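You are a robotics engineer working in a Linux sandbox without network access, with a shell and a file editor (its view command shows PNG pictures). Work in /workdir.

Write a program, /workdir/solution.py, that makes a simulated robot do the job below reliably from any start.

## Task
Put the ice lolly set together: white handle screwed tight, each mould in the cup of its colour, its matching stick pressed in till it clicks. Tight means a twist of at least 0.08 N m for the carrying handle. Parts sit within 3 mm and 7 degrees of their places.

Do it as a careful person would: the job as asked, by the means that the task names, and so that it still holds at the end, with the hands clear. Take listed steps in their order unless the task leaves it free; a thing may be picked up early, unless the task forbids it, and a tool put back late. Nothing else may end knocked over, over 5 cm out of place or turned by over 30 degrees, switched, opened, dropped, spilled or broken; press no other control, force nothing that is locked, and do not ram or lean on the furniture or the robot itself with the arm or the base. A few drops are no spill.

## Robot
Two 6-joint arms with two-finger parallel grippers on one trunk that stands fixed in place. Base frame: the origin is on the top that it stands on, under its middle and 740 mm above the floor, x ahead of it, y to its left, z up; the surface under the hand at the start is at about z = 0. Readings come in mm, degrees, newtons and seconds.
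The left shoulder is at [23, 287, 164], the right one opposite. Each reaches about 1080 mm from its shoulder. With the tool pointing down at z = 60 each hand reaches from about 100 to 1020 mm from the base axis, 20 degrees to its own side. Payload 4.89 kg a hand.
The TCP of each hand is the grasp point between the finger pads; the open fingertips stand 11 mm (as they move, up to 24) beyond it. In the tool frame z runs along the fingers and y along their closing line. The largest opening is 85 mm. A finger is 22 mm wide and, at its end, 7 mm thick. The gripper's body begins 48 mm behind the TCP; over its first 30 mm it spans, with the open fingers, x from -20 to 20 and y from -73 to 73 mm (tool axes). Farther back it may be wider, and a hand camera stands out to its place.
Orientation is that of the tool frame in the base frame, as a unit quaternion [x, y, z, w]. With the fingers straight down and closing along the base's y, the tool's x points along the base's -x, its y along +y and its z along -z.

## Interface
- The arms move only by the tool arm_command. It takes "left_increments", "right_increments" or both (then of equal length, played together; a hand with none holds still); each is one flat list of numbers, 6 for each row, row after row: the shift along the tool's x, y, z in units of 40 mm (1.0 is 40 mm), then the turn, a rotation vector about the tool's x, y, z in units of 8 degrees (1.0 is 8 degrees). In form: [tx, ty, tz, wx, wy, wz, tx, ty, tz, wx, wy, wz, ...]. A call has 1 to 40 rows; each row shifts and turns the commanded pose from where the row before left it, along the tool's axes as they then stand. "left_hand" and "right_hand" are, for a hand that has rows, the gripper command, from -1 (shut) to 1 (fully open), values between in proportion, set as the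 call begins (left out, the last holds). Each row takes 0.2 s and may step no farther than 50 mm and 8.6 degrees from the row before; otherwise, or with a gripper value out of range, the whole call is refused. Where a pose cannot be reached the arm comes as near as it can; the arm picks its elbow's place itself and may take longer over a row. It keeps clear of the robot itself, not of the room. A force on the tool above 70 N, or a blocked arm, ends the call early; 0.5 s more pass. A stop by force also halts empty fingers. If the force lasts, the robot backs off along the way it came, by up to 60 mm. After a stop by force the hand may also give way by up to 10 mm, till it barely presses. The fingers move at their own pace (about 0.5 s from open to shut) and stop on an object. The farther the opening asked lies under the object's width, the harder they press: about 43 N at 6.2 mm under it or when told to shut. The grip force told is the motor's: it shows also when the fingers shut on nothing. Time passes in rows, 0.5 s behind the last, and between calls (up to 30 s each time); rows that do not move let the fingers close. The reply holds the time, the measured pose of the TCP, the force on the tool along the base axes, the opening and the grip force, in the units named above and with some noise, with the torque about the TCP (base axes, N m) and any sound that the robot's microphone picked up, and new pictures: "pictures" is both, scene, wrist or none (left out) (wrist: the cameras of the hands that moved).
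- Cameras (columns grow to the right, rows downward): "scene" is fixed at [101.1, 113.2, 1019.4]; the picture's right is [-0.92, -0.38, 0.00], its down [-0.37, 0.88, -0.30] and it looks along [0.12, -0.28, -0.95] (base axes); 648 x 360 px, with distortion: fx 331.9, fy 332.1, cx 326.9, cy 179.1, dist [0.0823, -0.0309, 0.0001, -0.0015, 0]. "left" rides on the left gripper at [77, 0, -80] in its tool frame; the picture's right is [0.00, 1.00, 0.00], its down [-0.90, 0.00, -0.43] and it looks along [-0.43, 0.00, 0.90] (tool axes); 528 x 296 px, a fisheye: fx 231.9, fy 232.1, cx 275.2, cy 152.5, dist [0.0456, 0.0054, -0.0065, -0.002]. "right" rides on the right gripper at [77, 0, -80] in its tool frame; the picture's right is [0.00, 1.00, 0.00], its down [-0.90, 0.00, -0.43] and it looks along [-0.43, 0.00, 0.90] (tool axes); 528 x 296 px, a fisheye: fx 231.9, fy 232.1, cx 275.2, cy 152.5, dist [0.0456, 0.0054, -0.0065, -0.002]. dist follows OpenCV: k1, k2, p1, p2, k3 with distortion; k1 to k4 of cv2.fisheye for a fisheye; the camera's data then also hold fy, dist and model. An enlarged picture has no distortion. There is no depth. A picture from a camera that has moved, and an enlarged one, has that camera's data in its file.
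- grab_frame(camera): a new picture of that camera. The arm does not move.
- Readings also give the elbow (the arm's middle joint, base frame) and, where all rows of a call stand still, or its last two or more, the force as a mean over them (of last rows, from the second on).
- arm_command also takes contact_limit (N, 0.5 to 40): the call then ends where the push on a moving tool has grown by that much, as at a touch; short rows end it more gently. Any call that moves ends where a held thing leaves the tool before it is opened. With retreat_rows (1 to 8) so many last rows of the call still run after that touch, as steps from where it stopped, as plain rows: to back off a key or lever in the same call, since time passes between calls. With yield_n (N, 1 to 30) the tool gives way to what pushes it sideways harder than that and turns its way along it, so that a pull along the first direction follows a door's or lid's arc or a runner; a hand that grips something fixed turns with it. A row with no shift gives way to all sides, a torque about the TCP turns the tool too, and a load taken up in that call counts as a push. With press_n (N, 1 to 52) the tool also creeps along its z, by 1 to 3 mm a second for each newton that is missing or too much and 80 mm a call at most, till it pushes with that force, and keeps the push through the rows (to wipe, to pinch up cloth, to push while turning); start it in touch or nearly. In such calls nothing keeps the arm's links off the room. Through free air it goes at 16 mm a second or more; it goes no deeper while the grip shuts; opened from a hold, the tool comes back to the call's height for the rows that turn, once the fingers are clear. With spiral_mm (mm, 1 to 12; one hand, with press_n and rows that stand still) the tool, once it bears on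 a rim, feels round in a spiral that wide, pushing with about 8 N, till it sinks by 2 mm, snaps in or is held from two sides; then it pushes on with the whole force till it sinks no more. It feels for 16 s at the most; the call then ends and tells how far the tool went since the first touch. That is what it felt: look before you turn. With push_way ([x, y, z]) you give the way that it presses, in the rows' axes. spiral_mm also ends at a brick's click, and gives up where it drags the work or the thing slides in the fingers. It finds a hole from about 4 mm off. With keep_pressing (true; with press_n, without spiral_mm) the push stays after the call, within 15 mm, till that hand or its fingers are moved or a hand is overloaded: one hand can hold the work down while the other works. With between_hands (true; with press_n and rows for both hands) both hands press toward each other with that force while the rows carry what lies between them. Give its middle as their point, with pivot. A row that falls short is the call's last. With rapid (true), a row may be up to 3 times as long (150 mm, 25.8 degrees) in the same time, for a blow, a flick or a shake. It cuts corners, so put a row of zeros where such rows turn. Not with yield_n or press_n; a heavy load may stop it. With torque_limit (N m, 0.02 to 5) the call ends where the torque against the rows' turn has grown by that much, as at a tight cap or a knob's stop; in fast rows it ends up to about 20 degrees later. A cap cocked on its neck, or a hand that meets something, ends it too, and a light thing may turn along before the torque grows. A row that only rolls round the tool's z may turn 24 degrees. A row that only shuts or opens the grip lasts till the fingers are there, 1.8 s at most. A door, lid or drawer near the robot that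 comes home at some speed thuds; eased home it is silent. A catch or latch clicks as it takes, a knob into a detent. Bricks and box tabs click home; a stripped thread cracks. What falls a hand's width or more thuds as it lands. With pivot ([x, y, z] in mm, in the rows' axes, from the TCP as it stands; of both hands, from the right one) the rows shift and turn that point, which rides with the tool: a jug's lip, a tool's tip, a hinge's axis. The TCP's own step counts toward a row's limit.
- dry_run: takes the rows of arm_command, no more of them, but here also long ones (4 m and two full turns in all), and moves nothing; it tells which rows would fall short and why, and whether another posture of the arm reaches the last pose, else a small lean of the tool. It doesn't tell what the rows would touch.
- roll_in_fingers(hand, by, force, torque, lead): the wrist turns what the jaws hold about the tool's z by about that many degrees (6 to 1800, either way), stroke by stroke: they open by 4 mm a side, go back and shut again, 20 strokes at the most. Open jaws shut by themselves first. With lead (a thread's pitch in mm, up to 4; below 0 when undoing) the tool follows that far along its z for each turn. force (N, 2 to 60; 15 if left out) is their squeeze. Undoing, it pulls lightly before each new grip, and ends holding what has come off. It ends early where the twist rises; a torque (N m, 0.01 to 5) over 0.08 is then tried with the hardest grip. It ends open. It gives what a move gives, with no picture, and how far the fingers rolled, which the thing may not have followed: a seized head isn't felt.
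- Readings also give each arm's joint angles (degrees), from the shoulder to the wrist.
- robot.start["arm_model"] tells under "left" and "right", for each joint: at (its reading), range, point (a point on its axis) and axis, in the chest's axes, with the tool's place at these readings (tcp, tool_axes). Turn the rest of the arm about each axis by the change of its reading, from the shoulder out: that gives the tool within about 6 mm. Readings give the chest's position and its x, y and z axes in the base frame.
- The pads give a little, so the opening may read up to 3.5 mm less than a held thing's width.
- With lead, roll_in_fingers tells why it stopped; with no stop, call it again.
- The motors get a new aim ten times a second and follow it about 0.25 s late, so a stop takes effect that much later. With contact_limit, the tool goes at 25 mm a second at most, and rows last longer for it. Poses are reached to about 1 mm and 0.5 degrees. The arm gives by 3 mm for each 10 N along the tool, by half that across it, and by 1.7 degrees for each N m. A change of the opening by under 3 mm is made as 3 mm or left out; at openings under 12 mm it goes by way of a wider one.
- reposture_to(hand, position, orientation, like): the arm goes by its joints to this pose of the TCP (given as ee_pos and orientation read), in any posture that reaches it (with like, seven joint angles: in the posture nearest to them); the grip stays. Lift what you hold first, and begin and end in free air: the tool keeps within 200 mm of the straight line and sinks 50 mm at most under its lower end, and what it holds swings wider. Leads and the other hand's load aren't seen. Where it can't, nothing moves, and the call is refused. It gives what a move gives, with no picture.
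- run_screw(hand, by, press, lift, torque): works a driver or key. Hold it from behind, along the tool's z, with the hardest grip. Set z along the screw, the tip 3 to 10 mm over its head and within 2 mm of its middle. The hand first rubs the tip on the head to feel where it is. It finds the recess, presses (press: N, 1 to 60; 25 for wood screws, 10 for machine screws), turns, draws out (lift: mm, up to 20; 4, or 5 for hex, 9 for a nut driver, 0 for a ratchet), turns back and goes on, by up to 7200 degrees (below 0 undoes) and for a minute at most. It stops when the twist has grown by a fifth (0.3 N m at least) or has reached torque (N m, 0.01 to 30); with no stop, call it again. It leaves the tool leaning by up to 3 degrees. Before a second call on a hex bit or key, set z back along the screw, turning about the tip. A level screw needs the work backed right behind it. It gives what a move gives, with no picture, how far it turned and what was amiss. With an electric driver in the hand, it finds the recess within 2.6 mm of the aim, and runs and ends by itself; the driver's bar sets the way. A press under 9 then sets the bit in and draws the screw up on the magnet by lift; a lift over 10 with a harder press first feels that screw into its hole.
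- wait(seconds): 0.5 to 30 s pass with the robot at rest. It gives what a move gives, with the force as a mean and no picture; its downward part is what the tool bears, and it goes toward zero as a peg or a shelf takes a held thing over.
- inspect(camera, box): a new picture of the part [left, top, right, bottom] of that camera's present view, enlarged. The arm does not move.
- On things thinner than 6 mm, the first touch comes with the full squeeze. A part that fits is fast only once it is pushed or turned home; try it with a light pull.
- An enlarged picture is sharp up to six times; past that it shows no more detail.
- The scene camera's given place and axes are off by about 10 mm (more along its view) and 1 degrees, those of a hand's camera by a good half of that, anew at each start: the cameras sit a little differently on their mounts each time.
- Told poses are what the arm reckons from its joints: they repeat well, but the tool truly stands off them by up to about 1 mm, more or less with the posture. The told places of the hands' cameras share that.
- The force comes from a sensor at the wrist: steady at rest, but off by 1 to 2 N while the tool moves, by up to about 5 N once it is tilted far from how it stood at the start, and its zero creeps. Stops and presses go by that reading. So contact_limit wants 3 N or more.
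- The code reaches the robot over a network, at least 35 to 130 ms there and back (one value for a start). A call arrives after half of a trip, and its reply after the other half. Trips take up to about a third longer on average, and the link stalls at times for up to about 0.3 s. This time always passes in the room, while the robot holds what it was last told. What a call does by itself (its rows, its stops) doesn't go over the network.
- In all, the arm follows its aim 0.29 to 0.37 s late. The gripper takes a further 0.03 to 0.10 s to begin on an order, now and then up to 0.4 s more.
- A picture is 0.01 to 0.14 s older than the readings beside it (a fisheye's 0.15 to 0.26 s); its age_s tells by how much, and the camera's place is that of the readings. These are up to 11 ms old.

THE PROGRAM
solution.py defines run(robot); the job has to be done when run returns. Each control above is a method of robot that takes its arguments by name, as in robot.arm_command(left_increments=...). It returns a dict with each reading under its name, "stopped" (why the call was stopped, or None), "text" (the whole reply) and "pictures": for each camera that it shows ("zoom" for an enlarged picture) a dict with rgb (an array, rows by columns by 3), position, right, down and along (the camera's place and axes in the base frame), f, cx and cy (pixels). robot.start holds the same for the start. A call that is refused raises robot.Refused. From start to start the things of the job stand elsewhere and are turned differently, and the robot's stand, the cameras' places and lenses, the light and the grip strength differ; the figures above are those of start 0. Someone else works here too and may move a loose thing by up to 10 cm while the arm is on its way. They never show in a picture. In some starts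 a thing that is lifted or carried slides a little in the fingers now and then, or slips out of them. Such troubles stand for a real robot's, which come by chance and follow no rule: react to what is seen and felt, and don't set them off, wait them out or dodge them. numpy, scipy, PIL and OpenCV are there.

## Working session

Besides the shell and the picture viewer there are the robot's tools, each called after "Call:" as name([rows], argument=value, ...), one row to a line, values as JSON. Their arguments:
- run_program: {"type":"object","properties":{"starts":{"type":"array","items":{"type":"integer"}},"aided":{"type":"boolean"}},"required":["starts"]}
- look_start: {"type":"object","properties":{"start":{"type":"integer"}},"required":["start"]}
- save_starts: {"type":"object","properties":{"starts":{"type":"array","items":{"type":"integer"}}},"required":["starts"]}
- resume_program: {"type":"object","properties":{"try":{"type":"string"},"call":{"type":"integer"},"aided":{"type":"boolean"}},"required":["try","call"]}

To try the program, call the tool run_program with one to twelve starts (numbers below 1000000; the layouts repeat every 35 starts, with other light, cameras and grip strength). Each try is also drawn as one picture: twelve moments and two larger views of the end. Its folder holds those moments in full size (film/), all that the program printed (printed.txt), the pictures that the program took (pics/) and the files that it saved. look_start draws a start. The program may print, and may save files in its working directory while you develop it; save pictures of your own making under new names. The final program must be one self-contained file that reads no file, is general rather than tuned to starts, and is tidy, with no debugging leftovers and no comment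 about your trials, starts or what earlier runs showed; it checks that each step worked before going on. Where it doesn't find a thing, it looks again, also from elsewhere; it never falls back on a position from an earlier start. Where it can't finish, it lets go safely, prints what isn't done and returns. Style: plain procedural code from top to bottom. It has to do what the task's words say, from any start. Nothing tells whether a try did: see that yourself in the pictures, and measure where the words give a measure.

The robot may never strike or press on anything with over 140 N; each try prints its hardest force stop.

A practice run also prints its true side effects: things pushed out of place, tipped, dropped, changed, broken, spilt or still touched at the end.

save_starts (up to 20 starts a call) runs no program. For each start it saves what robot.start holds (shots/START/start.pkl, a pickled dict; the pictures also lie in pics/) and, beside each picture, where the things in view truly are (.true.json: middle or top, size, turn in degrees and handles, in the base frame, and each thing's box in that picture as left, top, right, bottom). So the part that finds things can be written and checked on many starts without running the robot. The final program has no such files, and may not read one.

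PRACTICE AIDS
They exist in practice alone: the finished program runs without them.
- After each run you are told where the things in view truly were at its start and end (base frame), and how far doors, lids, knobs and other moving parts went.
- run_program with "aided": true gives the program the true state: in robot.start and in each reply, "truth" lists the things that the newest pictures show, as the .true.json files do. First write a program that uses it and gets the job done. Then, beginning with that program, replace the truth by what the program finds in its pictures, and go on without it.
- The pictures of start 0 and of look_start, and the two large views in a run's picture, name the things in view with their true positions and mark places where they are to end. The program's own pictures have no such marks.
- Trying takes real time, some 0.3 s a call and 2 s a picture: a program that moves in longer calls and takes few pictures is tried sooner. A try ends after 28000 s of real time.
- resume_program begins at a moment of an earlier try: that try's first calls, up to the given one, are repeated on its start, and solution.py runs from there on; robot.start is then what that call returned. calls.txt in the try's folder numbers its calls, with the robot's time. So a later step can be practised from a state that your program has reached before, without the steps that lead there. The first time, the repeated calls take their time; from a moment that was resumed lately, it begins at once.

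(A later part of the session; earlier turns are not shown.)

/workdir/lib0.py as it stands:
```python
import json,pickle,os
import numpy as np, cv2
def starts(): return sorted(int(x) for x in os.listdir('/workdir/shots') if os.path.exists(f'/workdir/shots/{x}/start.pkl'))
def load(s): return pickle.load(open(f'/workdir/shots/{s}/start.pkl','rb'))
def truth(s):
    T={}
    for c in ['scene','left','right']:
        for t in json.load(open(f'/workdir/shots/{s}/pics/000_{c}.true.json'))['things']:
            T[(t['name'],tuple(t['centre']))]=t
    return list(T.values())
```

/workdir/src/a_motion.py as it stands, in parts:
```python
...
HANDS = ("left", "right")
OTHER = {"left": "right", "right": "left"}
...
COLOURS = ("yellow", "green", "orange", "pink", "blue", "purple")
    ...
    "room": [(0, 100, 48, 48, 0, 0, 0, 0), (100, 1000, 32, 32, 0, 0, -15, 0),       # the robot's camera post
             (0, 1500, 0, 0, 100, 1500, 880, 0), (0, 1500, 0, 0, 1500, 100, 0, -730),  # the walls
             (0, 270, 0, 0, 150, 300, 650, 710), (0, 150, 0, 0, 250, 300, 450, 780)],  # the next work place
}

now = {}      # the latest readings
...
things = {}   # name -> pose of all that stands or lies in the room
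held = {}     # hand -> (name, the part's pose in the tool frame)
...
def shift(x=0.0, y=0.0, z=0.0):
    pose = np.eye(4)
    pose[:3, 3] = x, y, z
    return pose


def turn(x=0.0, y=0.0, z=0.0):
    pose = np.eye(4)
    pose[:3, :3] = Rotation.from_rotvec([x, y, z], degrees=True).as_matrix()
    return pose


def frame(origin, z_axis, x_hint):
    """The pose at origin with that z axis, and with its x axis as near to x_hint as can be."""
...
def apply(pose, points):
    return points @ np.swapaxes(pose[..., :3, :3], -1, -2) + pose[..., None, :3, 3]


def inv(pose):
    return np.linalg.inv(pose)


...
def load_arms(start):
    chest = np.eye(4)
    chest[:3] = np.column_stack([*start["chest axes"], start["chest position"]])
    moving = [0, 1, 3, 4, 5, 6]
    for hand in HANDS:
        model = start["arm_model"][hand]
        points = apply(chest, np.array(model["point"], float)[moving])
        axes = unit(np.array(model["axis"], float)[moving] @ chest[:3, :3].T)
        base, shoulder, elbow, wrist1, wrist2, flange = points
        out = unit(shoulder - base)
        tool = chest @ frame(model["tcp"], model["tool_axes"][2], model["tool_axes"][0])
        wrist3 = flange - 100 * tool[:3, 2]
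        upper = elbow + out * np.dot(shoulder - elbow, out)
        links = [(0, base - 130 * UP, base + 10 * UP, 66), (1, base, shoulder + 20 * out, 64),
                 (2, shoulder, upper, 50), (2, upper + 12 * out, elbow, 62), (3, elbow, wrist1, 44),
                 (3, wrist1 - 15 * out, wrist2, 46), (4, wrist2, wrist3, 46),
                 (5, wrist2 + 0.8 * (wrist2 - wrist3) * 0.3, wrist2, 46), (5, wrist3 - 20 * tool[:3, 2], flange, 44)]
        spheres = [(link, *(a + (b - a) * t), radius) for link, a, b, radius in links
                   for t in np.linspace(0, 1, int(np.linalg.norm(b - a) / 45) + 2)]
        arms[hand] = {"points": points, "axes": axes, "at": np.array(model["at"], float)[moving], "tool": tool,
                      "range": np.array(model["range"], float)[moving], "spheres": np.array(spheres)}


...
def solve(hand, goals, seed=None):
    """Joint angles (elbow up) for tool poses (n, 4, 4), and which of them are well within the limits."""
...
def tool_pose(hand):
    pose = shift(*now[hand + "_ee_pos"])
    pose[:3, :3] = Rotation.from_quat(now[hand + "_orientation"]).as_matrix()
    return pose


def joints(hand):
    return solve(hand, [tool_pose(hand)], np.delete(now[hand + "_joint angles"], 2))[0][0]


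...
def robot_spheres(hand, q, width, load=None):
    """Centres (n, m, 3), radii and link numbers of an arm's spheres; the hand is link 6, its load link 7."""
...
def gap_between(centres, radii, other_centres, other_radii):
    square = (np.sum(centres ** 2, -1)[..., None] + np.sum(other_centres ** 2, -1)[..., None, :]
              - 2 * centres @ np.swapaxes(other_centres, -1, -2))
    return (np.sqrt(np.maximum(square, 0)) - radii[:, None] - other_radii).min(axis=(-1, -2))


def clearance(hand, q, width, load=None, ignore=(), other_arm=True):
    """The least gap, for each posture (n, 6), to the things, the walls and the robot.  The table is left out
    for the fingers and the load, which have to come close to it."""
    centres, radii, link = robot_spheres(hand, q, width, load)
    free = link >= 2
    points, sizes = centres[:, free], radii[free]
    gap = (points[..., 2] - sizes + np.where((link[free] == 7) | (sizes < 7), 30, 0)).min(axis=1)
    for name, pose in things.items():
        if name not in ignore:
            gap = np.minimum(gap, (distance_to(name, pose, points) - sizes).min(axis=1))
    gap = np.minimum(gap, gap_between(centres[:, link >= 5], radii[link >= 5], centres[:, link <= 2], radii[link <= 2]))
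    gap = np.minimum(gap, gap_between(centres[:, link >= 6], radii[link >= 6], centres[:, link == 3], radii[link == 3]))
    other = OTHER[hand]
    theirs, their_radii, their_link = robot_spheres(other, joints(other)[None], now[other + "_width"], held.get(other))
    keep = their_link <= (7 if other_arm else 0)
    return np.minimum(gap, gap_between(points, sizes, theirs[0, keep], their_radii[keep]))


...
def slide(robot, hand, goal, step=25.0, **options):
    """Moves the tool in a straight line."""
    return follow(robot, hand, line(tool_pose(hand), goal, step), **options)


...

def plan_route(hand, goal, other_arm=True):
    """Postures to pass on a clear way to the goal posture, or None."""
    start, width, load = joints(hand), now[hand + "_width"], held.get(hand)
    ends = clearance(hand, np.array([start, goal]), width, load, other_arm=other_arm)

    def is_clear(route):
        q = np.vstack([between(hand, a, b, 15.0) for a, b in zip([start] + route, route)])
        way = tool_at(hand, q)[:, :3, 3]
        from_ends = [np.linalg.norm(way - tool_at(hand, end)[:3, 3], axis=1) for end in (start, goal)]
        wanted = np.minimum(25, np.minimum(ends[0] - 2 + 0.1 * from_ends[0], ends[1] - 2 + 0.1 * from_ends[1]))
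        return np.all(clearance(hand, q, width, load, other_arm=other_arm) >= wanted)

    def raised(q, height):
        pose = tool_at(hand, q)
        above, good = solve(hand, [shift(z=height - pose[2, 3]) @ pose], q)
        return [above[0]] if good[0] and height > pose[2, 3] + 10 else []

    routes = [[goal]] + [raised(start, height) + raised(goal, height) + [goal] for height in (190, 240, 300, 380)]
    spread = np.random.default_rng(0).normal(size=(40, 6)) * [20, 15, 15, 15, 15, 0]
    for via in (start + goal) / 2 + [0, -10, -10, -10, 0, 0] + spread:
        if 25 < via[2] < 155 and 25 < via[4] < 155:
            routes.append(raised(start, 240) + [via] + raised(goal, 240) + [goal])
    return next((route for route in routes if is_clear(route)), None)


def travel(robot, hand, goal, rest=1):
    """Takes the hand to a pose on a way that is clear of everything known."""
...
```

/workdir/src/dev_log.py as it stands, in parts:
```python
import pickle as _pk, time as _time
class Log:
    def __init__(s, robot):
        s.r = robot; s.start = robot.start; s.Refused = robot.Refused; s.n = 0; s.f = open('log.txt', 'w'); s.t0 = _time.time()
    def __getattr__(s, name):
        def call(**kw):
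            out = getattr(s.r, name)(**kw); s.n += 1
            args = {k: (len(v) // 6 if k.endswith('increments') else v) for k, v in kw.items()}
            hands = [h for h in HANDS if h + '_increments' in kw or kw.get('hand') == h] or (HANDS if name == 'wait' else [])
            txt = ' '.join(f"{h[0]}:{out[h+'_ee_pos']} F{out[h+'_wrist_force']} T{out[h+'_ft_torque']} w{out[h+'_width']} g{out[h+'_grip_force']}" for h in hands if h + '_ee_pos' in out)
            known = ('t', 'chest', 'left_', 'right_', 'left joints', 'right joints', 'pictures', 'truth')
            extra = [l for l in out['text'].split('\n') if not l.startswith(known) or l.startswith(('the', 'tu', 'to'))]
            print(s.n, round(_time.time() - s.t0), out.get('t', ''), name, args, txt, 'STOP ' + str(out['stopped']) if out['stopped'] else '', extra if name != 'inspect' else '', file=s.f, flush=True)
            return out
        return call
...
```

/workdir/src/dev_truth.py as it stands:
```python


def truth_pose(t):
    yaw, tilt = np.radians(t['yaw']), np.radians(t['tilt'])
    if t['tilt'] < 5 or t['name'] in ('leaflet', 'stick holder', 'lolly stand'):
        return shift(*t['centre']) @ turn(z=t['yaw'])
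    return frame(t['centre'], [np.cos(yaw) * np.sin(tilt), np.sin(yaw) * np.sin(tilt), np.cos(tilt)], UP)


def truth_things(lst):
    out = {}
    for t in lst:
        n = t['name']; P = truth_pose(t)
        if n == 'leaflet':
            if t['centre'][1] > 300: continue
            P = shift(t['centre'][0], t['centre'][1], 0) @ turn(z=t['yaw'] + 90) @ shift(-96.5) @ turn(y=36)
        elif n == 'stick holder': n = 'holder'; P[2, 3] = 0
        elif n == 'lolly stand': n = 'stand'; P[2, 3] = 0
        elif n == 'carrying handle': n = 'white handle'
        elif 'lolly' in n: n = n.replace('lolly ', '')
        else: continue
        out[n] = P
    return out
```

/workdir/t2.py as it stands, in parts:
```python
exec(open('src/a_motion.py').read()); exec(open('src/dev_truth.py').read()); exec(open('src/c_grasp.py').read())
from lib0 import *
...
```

View /workdir/v/a.png

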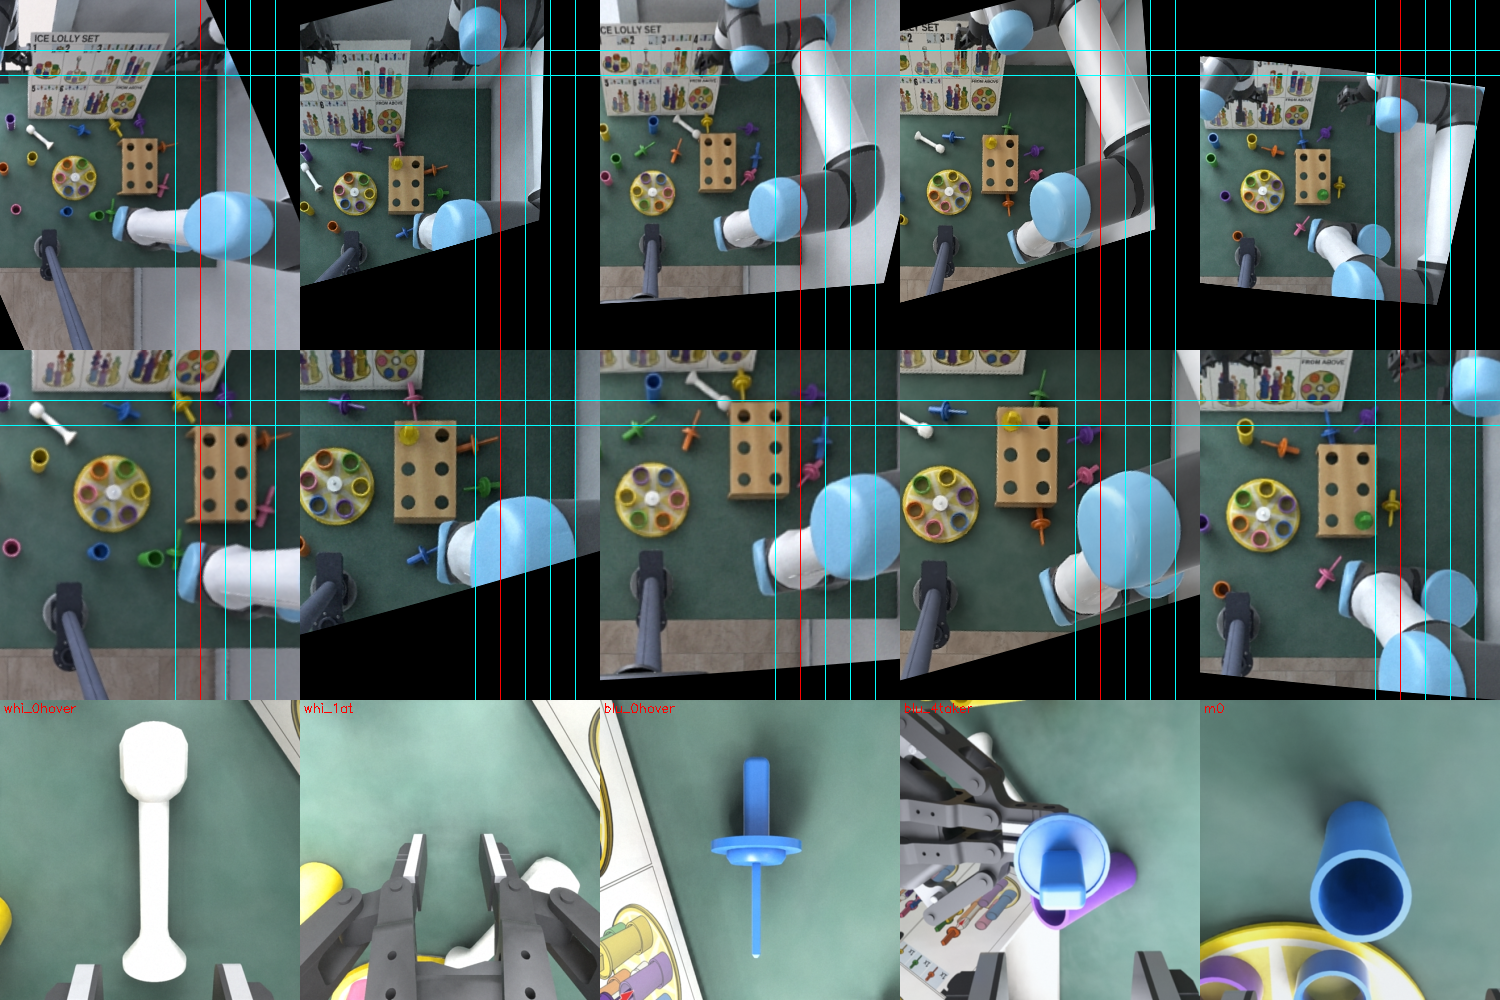

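```bash
cd /workdir; df -h . | tail -1; python3 - <<'E'
s=open('src/a_motion.py').read()
s=s.replace('''             (0, 1500, 0, 0, 100, 1500, 880, 0), (0, 1500, 0, 0, 1500, 100, 0, -730),  # the walls
             (0, 270, 0, 0, 150, 300, 650, 710), (0, 150, 0, 0, 250, 300, 450, 780)],  # the next work place
''','''             (0, 270, 0, 0, 150, 300, 610, 660), (0, 150, 0, 0, 250, 300, 450, 730)],  # the next work place
    "walls": [(0, 1500, 0, 0, 100, 1500, 100, 0), (0, 1500, 0, 0, 1500, 100, 0, -100)],
''')
s=s.replace('''def clearance(hand, q, width, load=None, ignore=(), other_arm=True):
    """The least gap, for each posture (n, 6), to the things, the walls and the robot.  The table is left out
    for the fingers and the load, which have to come close to it."""''','''def clearance(hand, q, width, load=None, ignore=(), other_q=None):
    """The least gap, for each posture (n, 6), to the table, the things and the robot, with the other arm where it
    is or at other_q.  The fingers and the load may come close to the table."""''')
s=s.replace('''    theirs, their_radii, their_link = robot_spheres(other, joints(other)[None], now[other + "_width"], held.get(other))
    keep = their_link <= (7 if other_arm else 0)
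    return np.minimum(gap, gap_between(points, sizes, theirs[0, keep], their_radii[keep]))
''','''    other_q = joints(other) if other_q is None else other_q
    theirs, their_radii, _ = robot_spheres(other, other_q[None], now[other + "_width"], held.get(other))
    return np.minimum(gap, gap_between(points, sizes, theirs[0], their_radii))
''')
s=s.replace("def plan_route(hand, goal, other_arm=True):","def plan_route(hand, goal):").replace(", other_arm=other_arm)",")")
open('src/a_motion.py','w').write(s)
E
cat > src/b_camera.py <<'E'


# ---------------------------------------------------------------- pictures

mounts = {}   # hand -> how its camera truly sits against its told place


def camera_pose(data):
    return frame(data["position"], data["along"], data["right"])


def project(view, points):
    """Pixels and distances of points of the base frame in a view."""
    local = apply(inv(view["told"] @ mounts[view["hand"]]), points)
    off_axis = np.maximum(np.hypot(local[..., 0], local[..., 1]), 1e-9)
    if view["dist"] is None:
        spread = off_axis / np.maximum(local[..., 2], 1.0)
    else:
        theta = np.minimum(np.arctan2(off_axis, local[..., 2]), 1.4)
        spread = theta * np.polyval([*view["dist"][::-1], 1], theta ** 2)
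    pixels = local[..., :2] * (spread / off_axis)[..., None] * view["focal"] + view["centre"]
    return pixels, np.linalg.norm(local, axis=-1)


def make_view(hand, data):
    view = {"hand": hand, "rgb": data["rgb"], "told": camera_pose(data), "dist": data.get("dist"),
            "focal": np.array([data["f"], data.get("fy", data["f"])]), "centre": np.array([data["cx"], data["cy"]])}
    parts = [robot_spheres(h, joints(h)[None], now[h + "_width"]) for h in HANDS]
    view["robot"] = np.vstack([np.column_stack([centres[0], radii]) for centres, radii, _ in parts])
    return view


def wide_view(robot, hand):
    return make_view(hand, robot.grab_frame(camera=hand)["pictures"][hand])


def close_view(robot, hand, point, radius):
    """An enlarged picture of what lies within radius of a point."""
    lens = lenses[hand]
    pixel, distance = project({**lens["view"], "told": tool_pose(hand) @ lens["on tool"]}, point[None])
    half = max(30.0, lens["view"]["focal"][0] * np.arctan(radius / distance[0]))
    size = np.array(lens["view"]["rgb"].shape[1::-1])
    middle = np.clip(pixel[0], 20, size - 20)
    box = [*np.maximum(middle - half, 0), *np.minimum(middle + half, size)]
    return make_view(hand, robot.inspect(camera=hand, box=[int(side) for side in box])["pictures"]["zoom"])


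lenses = {}


def load_cameras(start):
    for hand in HANDS:
        mounts[hand] = np.eye(4)
        view = make_view(hand, start["pictures"][hand])
        lenses[hand] = {"view": view, "on tool": inv(tool_pose(hand)) @ view["told"]}


def viewpoint(hand, eye, target, heading):
    """The tool pose that puts the camera at eye, looking at target, with the fingers toward heading."""
    right = turn(z=heading)[:3, 1]
    return frame(eye, np.subtract(target, eye), right) @ inv(lenses[hand]["on tool"])


PARK = {"left": shift(380, 340, 340) @ turn(y=180), "right": shift(400, -320, 340) @ turn(y=180)}
# Camera place, the point it looks at, and the way the fingers point from it.
SURVEY = {"left": [((330, 270, 440), (290, 210, 0), 0), ((400, 90, 400), (330, 20, 0), -90),
                   ((130, 90, 400), (200, 60, 0), 75), ((210, -110, 320), (250, -100, 0), -20)],
          "right": [((350, -330, 440), (320, -300, 0), 0), ((420, -150, 400), (330, -160, 0), 90),
                    ((150, -150, 400), (220, -170, 0), -75), ((230, 10, 320), (260, -10, 0), 20)]}
E
cat >> src/dev_log.py <<'E'
_views = []
_make_view = make_view
def make_view(hand, data):
    v = _make_view(hand, data)
    if _LOG:
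        L = _LOG[0]
        _views.append({**{k: x for k, x in v.items() if k in ('hand', 'told', 'dist', 'focal', 'centre', 'robot')}, 'n': L.n, 'truth': L.truth,
                       'mounts': {h: m.copy() for h, m in mounts.items()}, 'things': dict(things), 'held': dict(held),
                       'tools': {h: tool_pose(h) for h in HANDS}, 'widths': {h: now[h + '_width'] for h in HANDS}})
        _pk.dump(_views[-1], L.vf); L.vf.flush()
        v['n'] = L.n; v['truth'] = L.truth
    return v
E
python3 - <<'E'
s=open('/workdir/src/dev_log.py').read()
s=s.replace("class Log:","_LOG = []\nclass Log:").replace("s.t0 = _time.time()\n","s.t0 = _time.time()\n        s.truth = robot.start.get('truth'); s.vf = open('views.pkl', 'wb'); _LOG.append(s)\n        _pk.dump({k: v for k, v in robot.start.items() if k != 'pictures'}, open('start.pkl', 'wb'))\n")
s=s.replace("s.n += 1\n","s.n += 1\n            if out.get('pictures'): s.truth = out.get('truth')\n")
open('/workdir/src/dev_log.py','w').write(s)
E
cat > src/exp3.py <<'E'

def run(robot):
    robot=Log(robot)
    now.update(robot.start); load_arms(robot.start); load_cameras(robot.start)
    things['room']=np.eye(4); things['walls']=shift(760,-560); things['leaflet']=shift(455,0)@turn(y=36)
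    for h in HANDS:
        T=tool_pose(h); slide(robot,h,shift(z=max(0,350-T[2,3]))@T,step=45)
    travel(robot,'right',PARK['right'])
    seen={}
    for h in HANDS:
        for e,t,hd in SURVEY[h]:
            travel(robot,h,viewpoint(h,e,t,hd),rest=2); v=wide_view(robot,h); seen.update(truth_things(v['truth']))
        travel(robot,h,PARK[h])
    things.update(seen)
    for n in ['white handle']+[c+' stick' for c in COLOURS]+[c+' mould' for c in COLOURS]:
        if n not in things: print('unseen',n); continue
        P=things[n]; h='left' if P[1,3]>0 else 'right'
        if 'mould' in n and int(P[0,3])%2: continue
        for yaw in (0,90,-90):
            try:
                G=shift(P[0,3],P[1,3],135)@turn(z=yaw)@turn(y=180)
                if clearance(h,solve(h,[G])[0],85)[0]<12: continue
                if np.linalg.norm(tool_pose(OTHER[h])[:3,3]-PARK[OTHER[h]][:3,3])>10: travel(robot,OTHER[h],PARK[OTHER[h]])
                travel(robot,h,G); close_view(robot,h,P[:3,3],65); break
            except Failed as e: print(n,e)
E
cat > t4.py <<'E'
exec(open('src/a_motion.py').read()); exec(open('src/b_camera.py').read())
from lib0 import *
st=load(0); now.update(st); load_arms(st); load_cameras(st)
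things['room']=np.eye(4); things['walls']=shift(760,-560); things['leaflet']=shift(455,0)@turn(y=36)
for h in HANDS:
    G=[PARK[h]]+[viewpoint(h,*a) for a in SURVEY[h]]
    q,g=solve(h,G); print(np.round(q),g,np.round(clearance(h,q,85,other_q=solve(OTHER[h],[PARK[OTHER[h]]])[0][0])),np.round([x[:3,3] for x in G]))
E
python3 t4.py; cat src/a_motion.py src/b_camera.py src/dev_truth.py src/dev_log.py src/exp3.py > solution.py
```

```text
/dev/vda        252G  1.6G   80G   2% /
[[-10. -26. 111.  85.  90. -10.]
 [  0.  -8.  97.  58.  83.  -3.]
 [ 38.  10.  83.  76.  97. -54.]
 [ 24. -51. 134.  98.  65. 100.]
 [ 53.  20.  82.  84.  83.  33.]] [ True  True  True  True  True] [43. 43. 43. 43. 43.] [[ 380.  340.  340.]
 [ 356.  256.  333.]
 [ 382.   37.  304.]
 [ 157.  117.  295.]
 [ 257. -119.  219.]]
[[ -6. -23. 109.  86.  90.  -6.]
 [ -7.  -7.  97.  59.  90.  -8.]
 [ 33.   9.  86.  70. 106. -56.]
 [  4. -57. 129.  76.  69.  77.]
 [ 45.  11.  95.  84.  85.  26.]] [ True  True  True  True  True] [43. 43. 42. 43. 43.] [[ 400. -320.  340.]
 [ 377. -323.  332.]
 [ 397. -118.  296.]
 [ 177. -189.  299.]
 [ 272.   16.  217.]]
```

```bash
cd /workdir && ls -la . src
```

```text
.:
total 92
drwxr-xr-x  8 agent agent  4096 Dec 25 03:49 .
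drwxr-xr-x 22 root  root   4096 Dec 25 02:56 ..
-rw-r--r--  1 agent agent  2407 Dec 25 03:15 base.py
-rw-r--r--  1 agent agent   475 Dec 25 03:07 lib0.py
-rw-r--r--  1 agent agent   735 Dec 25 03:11 mont.py
drwxr-xr-x  2 agent agent  4096 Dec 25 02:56 pics
-rw-r--r--  1 agent agent  2021 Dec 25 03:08 plot_layouts.py
drwxr-xr-x 11 agent agent  4096 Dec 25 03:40 runs
drwxr-xr-x 37 agent agent  4096 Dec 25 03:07 shots
-rw-r--r--  1 agent agent 24108 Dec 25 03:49 solution.py
drwxr-xr-x  2 agent agent  4096 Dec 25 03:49 src
drwxr-xr-x  3 agent agent  4096 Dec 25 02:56 start0
-rw-r--r--  1 agent agent  1507 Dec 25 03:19 t1.py
-rw-r--r--  1 agent agent   985 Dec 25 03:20 t2.py
-rw-r--r--  1 agent agent  1297 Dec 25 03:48 t3.py
-rw-r--r--  1 agent agent   471 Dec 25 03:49 t4.py
drwxr-xr-x  2 agent agent  4096 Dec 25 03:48 v

src:
total 56
drwxr-xr-x 2 agent agent  4096 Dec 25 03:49 .
drwxr-xr-x 8 agent agent  4096 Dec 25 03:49 ..
-rw-r--r-- 1 agent agent 16668 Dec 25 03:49 a_motion.py
-rw-r--r-- 1 agent agent  3100 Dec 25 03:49 b_camera.py
-rw-r--r-- 1 agent agent  4050 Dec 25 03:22 c_grasp.py
-rw-r--r-- 1 agent agent  2182 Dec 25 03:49 dev_log.py
-rw-r--r-- 1 agent agent   887 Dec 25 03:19 dev_truth.py
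-rw-r--r-- 1 agent agent  3624 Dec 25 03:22 exp1.py
-rw-r--r-- 1 agent agent  1175 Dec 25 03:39 exp2.py
-rw-r--r-- 1 agent agent  1271 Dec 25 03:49 exp3.py
```

```bash
cd /workdir && cat src/a_motion.py
```

```text
"""Puts the ice lolly set together: the handle first, then the moulds, then the sticks.

Everything is found with the hand cameras, by fitting the outlines of simple solids to
colour masks.  A part that lies on the table is picked up by one hand and passed to the
other, which takes it by its top end and sets it in from above.

Lengths are in mm, angles in degrees, poses are 4 x 4 matrices in the base frame.  A part's
own z axis points up when it is in its place, and its origin is its middle.
"""
import cv2
import numpy as np
from scipy.optimize import least_squares
from scipy.spatial.transform import Rotation

HANDS = ("left", "right")
OTHER = {"left": "right", "right": "left"}
SIDE = {"left": 1.0, "right": -1.0}
COLOURS = ("yellow", "green", "orange", "pink", "blue", "purple")
UP = np.array([0.0, 0.0, 1.0])

# Solids, as slices (z0, z1, radius at z0, radius at z1, half size x, half size y, x, y):
# a rectangle with a round border, so a box, a cylinder or a cone.
SHAPES = {
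    "mould": [(-41, 41, 15, 18.5, 0, 0, 0, 0)],
    "stick": [(-47, -4, 0.5, 0.5, 4.5, 1.5, 0, 0), (-4, 5, 13, 15, 0, 0, 0, 0),
              (5, 9, 22, 22, 0, 0, 0, 0), (9, 47, 2, 2, 7, 4, 0, 0)],
    "handle": [(-60, -42, 17, 8, 0, 0, 0, 0), (-42, 32, 7, 7, 0, 0, 0, 0), (32, 60, 15, 15, 0, 0, 0, 0)],
    "stand": [(0, 8, 88, 88, 0, 0, 0, 0), (8, 38, 78, 78, 0, 0, 0, 0)],
    "holder": [(56, 62, 0, 0, 66, 104, 0, 0), (0, 56, 0, 0, 66, 3, 0, 101), (0, 56, 0, 0, 66, 3, 0, -101)],
    "leaflet": [(0, 328, 0, 0, 4, 210, 4, 0)],
    "room": [(0, 100, 48, 48, 0, 0, 0, 0), (100, 1000, 32, 32, 0, 0, -15, 0),       # the robot's camera post
             (0, 270, 0, 0, 150, 300, 610, 660), (0, 150, 0, 0, 250, 300, 450, 730)],  # the next work place
    "walls": [(0, 1500, 0, 0, 100, 1500, 100, 0), (0, 1500, 0, 0, 1500, 100, 0, -100)],
}

now = {}      # the latest readings
arms = {}     # each arm's joint axes, limits and collision spheres
things = {}   # name -> pose of all that stands or lies in the room
held = {}     # hand -> (name, the part's pose in the tool frame)


class Failed(Exception):
    """A step did not work."""


# ---------------------------------------------------------------- geometry

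def unit(v):
    return v / np.linalg.norm(v, axis=-1, keepdims=True)


def shift(x=0.0, y=0.0, z=0.0):
    pose = np.eye(4)
    pose[:3, 3] = x, y, z
    return pose


def turn(x=0.0, y=0.0, z=0.0):
    pose = np.eye(4)
    pose[:3, :3] = Rotation.from_rotvec([x, y, z], degrees=True).as_matrix()
    return pose


def frame(origin, z_axis, x_hint):
    """The pose at origin with that z axis, and with its x axis as near to x_hint as can be."""
    z = unit(np.array(z_axis, float))
    y = unit(np.cross(z, x_hint))
    pose = np.eye(4)
    pose[:3] = np.column_stack([np.cross(y, z), y, z, origin])
    return pose


def apply(pose, points):
    return points @ np.swapaxes(pose[..., :3, :3], -1, -2) + pose[..., None, :3, 3]


def inv(pose):
    return np.linalg.inv(pose)


def angle(a, b):
    return np.degrees(np.arccos(np.clip(np.dot(unit(a), unit(b)), -1, 1)))


def step_between(a, b):
    """Shift and rotation vector that lead from pose a to pose b, in the axes of a."""
    relative = inv(a) @ b
    return relative[:3, 3], Rotation.from_matrix(relative[:3, :3]).as_rotvec(degrees=True)


def line(a, b, step=30.0, turn_step=7.0):
    """Evenly spaced poses from a (left out) to b."""
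    move, spin = step_between(a, b)
    count = int(max(1, np.ceil(np.linalg.norm(move) / step), np.ceil(np.linalg.norm(spin) / turn_step)))
    return [a @ shift(*move * i / count) @ turn(*spin * i / count) for i in range(1, count + 1)]


def kind(name):
    return name.split()[-1]


# ---------------------------------------------------------------- the arms' model

def load_arms(start):
    chest = np.eye(4)
    chest[:3] = np.column_stack([*start["chest axes"], start["chest position"]])
    moving = [0, 1, 3, 4, 5, 6]
    for hand in HANDS:
        model = start["arm_model"][hand]
        points = apply(chest, np.array(model["point"], float)[moving])
        axes = unit(np.array(model["axis"], float)[moving] @ chest[:3, :3].T)
        base, shoulder, elbow, wrist1, wrist2, flange = points
        out = unit(shoulder - base)
        tool = chest @ frame(model["tcp"], model["tool_axes"][2], model["tool_axes"][0])
        wrist3 = flange - 100 * tool[:3, 2]
        upper = elbow + out * np.dot(shoulder - elbow, out)
        links = [(0, base - 130 * UP, base + 10 * UP, 66), (1, base, shoulder + 20 * out, 64),
                 (2, shoulder, upper, 50), (2, upper + 12 * out, elbow, 62), (3, elbow, wrist1, 44),
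                 (3, wrist1 - 15 * out, wrist2, 46), (4, wrist2, wrist3, 46),
                 (5, wrist2 + 0.8 * (wrist2 - wrist3) * 0.3, wrist2, 46), (5, wrist3 - 20 * tool[:3, 2], flange, 44)]
        spheres = [(link, *(a + (b - a) * t), radius) for link, a, b, radius in links
                   for t in np.linspace(0, 1, int(np.linalg.norm(b - a) / 45) + 2)]
        arms[hand] = {"points": points, "axes": axes, "at": np.array(model["at"], float)[moving], "tool": tool,
                      "range": np.array(model["range"], float)[moving], "spheres": np.array(spheres)}


def link_poses(hand, q):
    """How each link has moved from the model's posture, for joint angles q (..., 6)."""
    arm = arms[hand]
    pose = np.broadcast_to(np.eye(4), q.shape[:-1] + (4, 4))
    poses = [pose]
    for i in range(6):
        spin = np.radians(q[..., i] - arm["at"][i])[..., None, None]
        cross = np.cross(np.eye(3), arm["axes"][i])
        joint = np.zeros(pose.shape)
        joint[..., :3, :3] = np.eye(3) + np.sin(spin) * cross + (1 - np.cos(spin)) * (cross @ cross)
        joint[..., :3, 3] = arm["points"][i] - joint[..., :3, :3] @ arm["points"][i]
        joint[..., 3, 3] = 1
        pose = pose @ joint
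        poses.append(pose)
    return np.stack(poses, axis=-3)


def tool_at(hand, q):
    return link_poses(hand, q)[..., 6, :, :] @ arms[hand]["tool"]


def solve(hand, goals, seed=None):
    """Joint angles (elbow up) for tool poses (n, 4, 4), and which of them are well within the limits."""
    arm = arms[hand]
    goals = np.asarray(goals)
    if seed is None:
        reach = goals[:, :3, 3] - 242 * goals[:, :3, 2] - arm["points"][0]
        bearing = -SIDE[hand] * np.arctan2(reach[:, 1], reach[:, 0])
        offset = np.arcsin(133 / np.maximum(np.hypot(reach[:, 0], reach[:, 1]), 140))
        q = np.tile([0.0, 5.0, 95.0, 100.0, 90.0, 0.0], (len(goals), 1))
        q[:, 0] = np.degrees(bearing - offset)
        start = tool_at(hand, q)
        roll = np.arctan2(np.sum(goals[:, :3, 0] * start[:, :3, 1], -1), np.sum(goals[:, :3, 0] * start[:, :3, 0], -1))
        q[:, 5] = np.degrees(roll) * np.sign(np.dot(arm["axes"][5], arm["tool"][:3, 2]))
    else:
        q = np.array(np.broadcast_to(seed, (len(goals), 6)))
    for _ in range(30):
        links = link_poses(hand, q)
        tool = links[:, 6] @ arm["tool"]
        spin = Rotation.from_matrix(goals[:, :3, :3] @ np.swapaxes(tool[:, :3, :3], 1, 2)).as_rotvec()
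        error = np.hstack([goals[:, :3, 3] - tool[:, :3, 3], 300 * spin])
        if np.abs(error).max() < 0.02:
            break
        axes = np.einsum("njab,jb->nja", links[:, :6, :3, :3], arm["axes"])
        points = np.einsum("njab,jb->nja", links[:, :6, :3, :3], arm["points"]) + links[:, :6, :3, 3]
        jacobian = np.concatenate([np.cross(axes, tool[:, None, :3, 3] - points), 300 * axes], axis=2)
        change = np.linalg.solve(jacobian @ np.swapaxes(jacobian, 1, 2) + 25 * np.eye(6), jacobian @ error[..., None])
        change = np.degrees(change[..., 0])
        q = q + change / np.maximum(1, np.abs(change).max(axis=1, keepdims=True) / 15)
    if seed is None:
        q[:, 5] = (q[:, 5] + 180) % 360 - 180
    good = (np.abs(error).max(axis=1) < 0.5) & np.all((q > arm["range"][:, 0] + 4) & (q < arm["range"][:, 1] - 4), axis=1)
    return q, good & (q[:, 2] > 18) & (q[:, 4] > 20) & (q[:, 4] < 160)


def tool_pose(hand):
    pose = shift(*now[hand + "_ee_pos"])
    pose[:3, :3] = Rotation.from_quat(now[hand + "_orientation"]).as_matrix()
    return pose


def joints(hand):
    return solve(hand, [tool_pose(hand)], np.delete(now[hand + "_joint angles"], 2))[0][0]


# ---------------------------------------------------------------- clearance

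def tip_depth(width):
    """How far the fingertips stand beyond the TCP at that opening."""
    return np.sqrt(57 ** 2 - (width / 2 - 7.7) ** 2) - 33


def hand_spheres(width):
    """Spheres (x, y, z, radius) in the tool frame that fill the gripper and its camera."""
    tip, half = tip_depth(width), width / 2
    spheres = [(80, 0, -98, 23), (52, 0, -115, 12), (-43, 0, -103, 27), (0, 0, -125, 40), (0, 0, -160, 40)]
    for side in (1, -1):
        spheres += [(x, side * (half + 3.5), tip - 3.5, 3.7) for x in (-7.7, 0, 7.7)]
        spheres += [(0, side * 12, -68, 23), (0, side * 22, -90, 23)]
        knuckle, heel = np.array([half + 24, tip - 51]), np.array([58, -57 - 0.33 * width])
        for x in (-1, 1):
            spheres += [(5 * x, side * (half + 6.5), tip - back, 6.8) for back in (11, 21, 31)]
            spheres += [(7 * x, side * (half + 9), tip - 45, 10)]
            spheres += [(6 * x, side * y, z, 10.5) for y, z in np.linspace(knuckle, heel, 4)]
    return np.array(spheres, float)


def part_spheres(name):
    spheres = []
    for z0, z1, r0, r1, a, b, _, _ in SHAPES[kind(name)]:
        radius = max(r0, r1) + max(a, b)
        if z1 - z0 < radius:
            around = np.radians(np.arange(0, 360, 30))
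            spheres += [((radius - 4) * np.cos(t), (radius - 4) * np.sin(t), (z0 + z1) / 2, 4.5) for t in around]
        else:
            spheres += [(0, 0, z, radius) for z in np.linspace(z0 + radius / 2, z1 - radius / 2, 5)]
    return np.array(spheres, float)


def distance_to(name, pose, points):
    """Signed distance of points from a thing's solid."""
    local = apply(inv(pose), points)
    nearest = np.full(points.shape[:-1], np.inf)
    for z0, z1, r0, r1, a, b, x, y in SHAPES[kind(name)]:
        dx, dy = np.abs(local[..., 0] - x) - a, np.abs(local[..., 1] - y) - b
        radius = np.interp(local[..., 2], [z0, z1], [r0, r1])
        across = np.hypot(np.maximum(dx, 0), np.maximum(dy, 0)) + np.minimum(np.maximum(dx, dy), 0) - radius
        along = np.maximum(z0 - local[..., 2], local[..., 2] - z1)
        outside = np.hypot(np.maximum(across, 0), np.maximum(along, 0))
        nearest = np.minimum(nearest, outside + np.minimum(np.maximum(across, along), 0))
    return nearest


def robot_spheres(hand, q, width, load=None):
    """Centres (n, m, 3), radii and link numbers of an arm's spheres; the hand is link 6, its load link 7."""
    arm = arms[hand]
    links = link_poses(hand, q)
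    tool = links[:, 6] @ arm["tool"]
    numbers = arm["spheres"][:, 0].astype(int)
    centres = apply(links[:, numbers], arm["spheres"][:, None, 1:4])[:, :, 0]
    groups = [(centres, arm["spheres"][:, 4], numbers)]
    gripper = hand_spheres(width)
    groups.append((apply(tool, gripper[:, :3]), gripper[:, 3], np.full(len(gripper), 6)))
    if load:
        part = part_spheres(load[0])
        groups.append((apply(tool @ load[1], part[:, :3]), part[:, 3], np.full(len(part), 7)))
    return tuple(np.concatenate(column, axis=-2 if i == 0 else 0) for i, column in enumerate(zip(*groups)))


def gap_between(centres, radii, other_centres, other_radii):
    square = (np.sum(centres ** 2, -1)[..., None] + np.sum(other_centres ** 2, -1)[..., None, :]
              - 2 * centres @ np.swapaxes(other_centres, -1, -2))
    return (np.sqrt(np.maximum(square, 0)) - radii[:, None] - other_radii).min(axis=(-1, -2))


def clearance(hand, q, width, load=None, ignore=(), other_q=None):
    """The least gap, for each posture (n, 6), to the table, the things and the robot, with the other arm where it
    is or at other_q.  The fingers and the load may come close to the table."""
    centres, radii, link = robot_spheres(hand, q, width, load)
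    free = link >= 2
    points, sizes = centres[:, free], radii[free]
    gap = (points[..., 2] - sizes + np.where((link[free] == 7) | (sizes < 7), 30, 0)).min(axis=1)
    for name, pose in things.items():
        if name not in ignore:
            gap = np.minimum(gap, (distance_to(name, pose, points) - sizes).min(axis=1))
    gap = np.minimum(gap, gap_between(centres[:, link >= 5], radii[link >= 5], centres[:, link <= 2], radii[link <= 2]))
    gap = np.minimum(gap, gap_between(centres[:, link >= 6], radii[link >= 6], centres[:, link == 3], radii[link == 3]))
    other = OTHER[hand]
    other_q = joints(other) if other_q is None else other_q
    theirs, their_radii, _ = robot_spheres(other, other_q[None], now[other + "_width"], held.get(other))
    return np.minimum(gap, gap_between(points, sizes, theirs[0], their_radii))


# ---------------------------------------------------------------- moving

def follow(robot, hand, poses, rest=1, **options):
    """Leads the tool through the poses, a row each, and lets it settle.  Returns why it stopped, or None."""
    rows, last = [], tool_pose(hand)
    for pose in poses:
        move, spin = step_between(last, pose)
        rows.append([*move / 40, *spin / 8])
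        last = pose
    rows += [[0.0] * 6] * rest
    for first in range(0, len(rows), 40):
        flat = [float(value) for row in rows[first:first + 40] for value in row]
        now.update(robot.arm_command(**{hand + "_increments": flat}, **options))
        if now["stopped"]:
            break
    return now["stopped"]


def slide(robot, hand, goal, step=25.0, **options):
    """Moves the tool in a straight line."""
    return follow(robot, hand, line(tool_pose(hand), goal, step), **options)


def set_opening(robot, hand, width):
    follow(robot, hand, [], rest=3, **{hand + "_hand": float(np.clip(width / 42.5 - 1, -1, 1))})
    return now[hand + "_width"]


def between(hand, a, b, step):
    """Postures from a (left out) to b, so close that the tool steps by at most that much, and by 7 degrees."""
    fine = a + (b - a) * np.linspace(0, 1, 61)[:, None]
    tool = tool_at(hand, fine)
    moves = np.linalg.norm(np.diff(tool[:, :3, 3], axis=0), axis=1) / step
    cosines = (np.einsum("nab,nab->n", tool[1:, :3, :3], tool[:-1, :3, :3]) - 1) / 2
    spins = np.degrees(np.arccos(np.clip(cosines, -1, 1))) / 7
    length = np.r_[0, np.cumsum(np.maximum(moves, spins) + 1e-9)]
    marks = np.linspace(0, length[-1], int(length[-1]) + 2)[1:]
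    return a + (b - a) * np.interp(marks, length, np.linspace(0, 1, 61))[:, None]


def plan_route(hand, goal):
    """Postures to pass on a clear way to the goal posture, or None."""
    start, width, load = joints(hand), now[hand + "_width"], held.get(hand)
    ends = clearance(hand, np.array([start, goal]), width, load)

    def is_clear(route):
        q = np.vstack([between(hand, a, b, 15.0) for a, b in zip([start] + route, route)])
        way = tool_at(hand, q)[:, :3, 3]
        from_ends = [np.linalg.norm(way - tool_at(hand, end)[:3, 3], axis=1) for end in (start, goal)]
        wanted = np.minimum(25, np.minimum(ends[0] - 2 + 0.1 * from_ends[0], ends[1] - 2 + 0.1 * from_ends[1]))
        return np.all(clearance(hand, q, width, load) >= wanted)

    def raised(q, height):
        pose = tool_at(hand, q)
        above, good = solve(hand, [shift(z=height - pose[2, 3]) @ pose], q)
        return [above[0]] if good[0] and height > pose[2, 3] + 10 else []

    routes = [[goal]] + [raised(start, height) + raised(goal, height) + [goal] for height in (190, 240, 300, 380)]
    spread = np.random.default_rng(0).normal(size=(40, 6)) * [20, 15, 15, 15, 15, 0]
    for via in (start + goal) / 2 + [0, -10, -10, -10, 0, 0] + spread:
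        if 25 < via[2] < 155 and 25 < via[4] < 155:
            routes.append(raised(start, 240) + [via] + raised(goal, 240) + [goal])
    return next((route for route in routes if is_clear(route)), None)


def travel(robot, hand, goal, rest=1):
    """Takes the hand to a pose on a way that is clear of everything known."""
    q, good = solve(hand, [goal])
    route = plan_route(hand, q[0]) if good[0] else None
    if route is None:
        raise Failed(f"no clear way for the {hand} hand")
    step = 35.0 if hand in held else 45.0
    way = np.vstack([between(hand, a, b, step) for a, b in zip([joints(hand)] + route, route)])
    stopped = follow(robot, hand, tool_at(hand, way), rest)
    move, spin = step_between(tool_pose(hand), goal)
    if stopped or np.linalg.norm(move) > 5 or np.linalg.norm(spin) > 3:
        raise Failed(f"the {hand} hand did not arrive ({stopped})")
```

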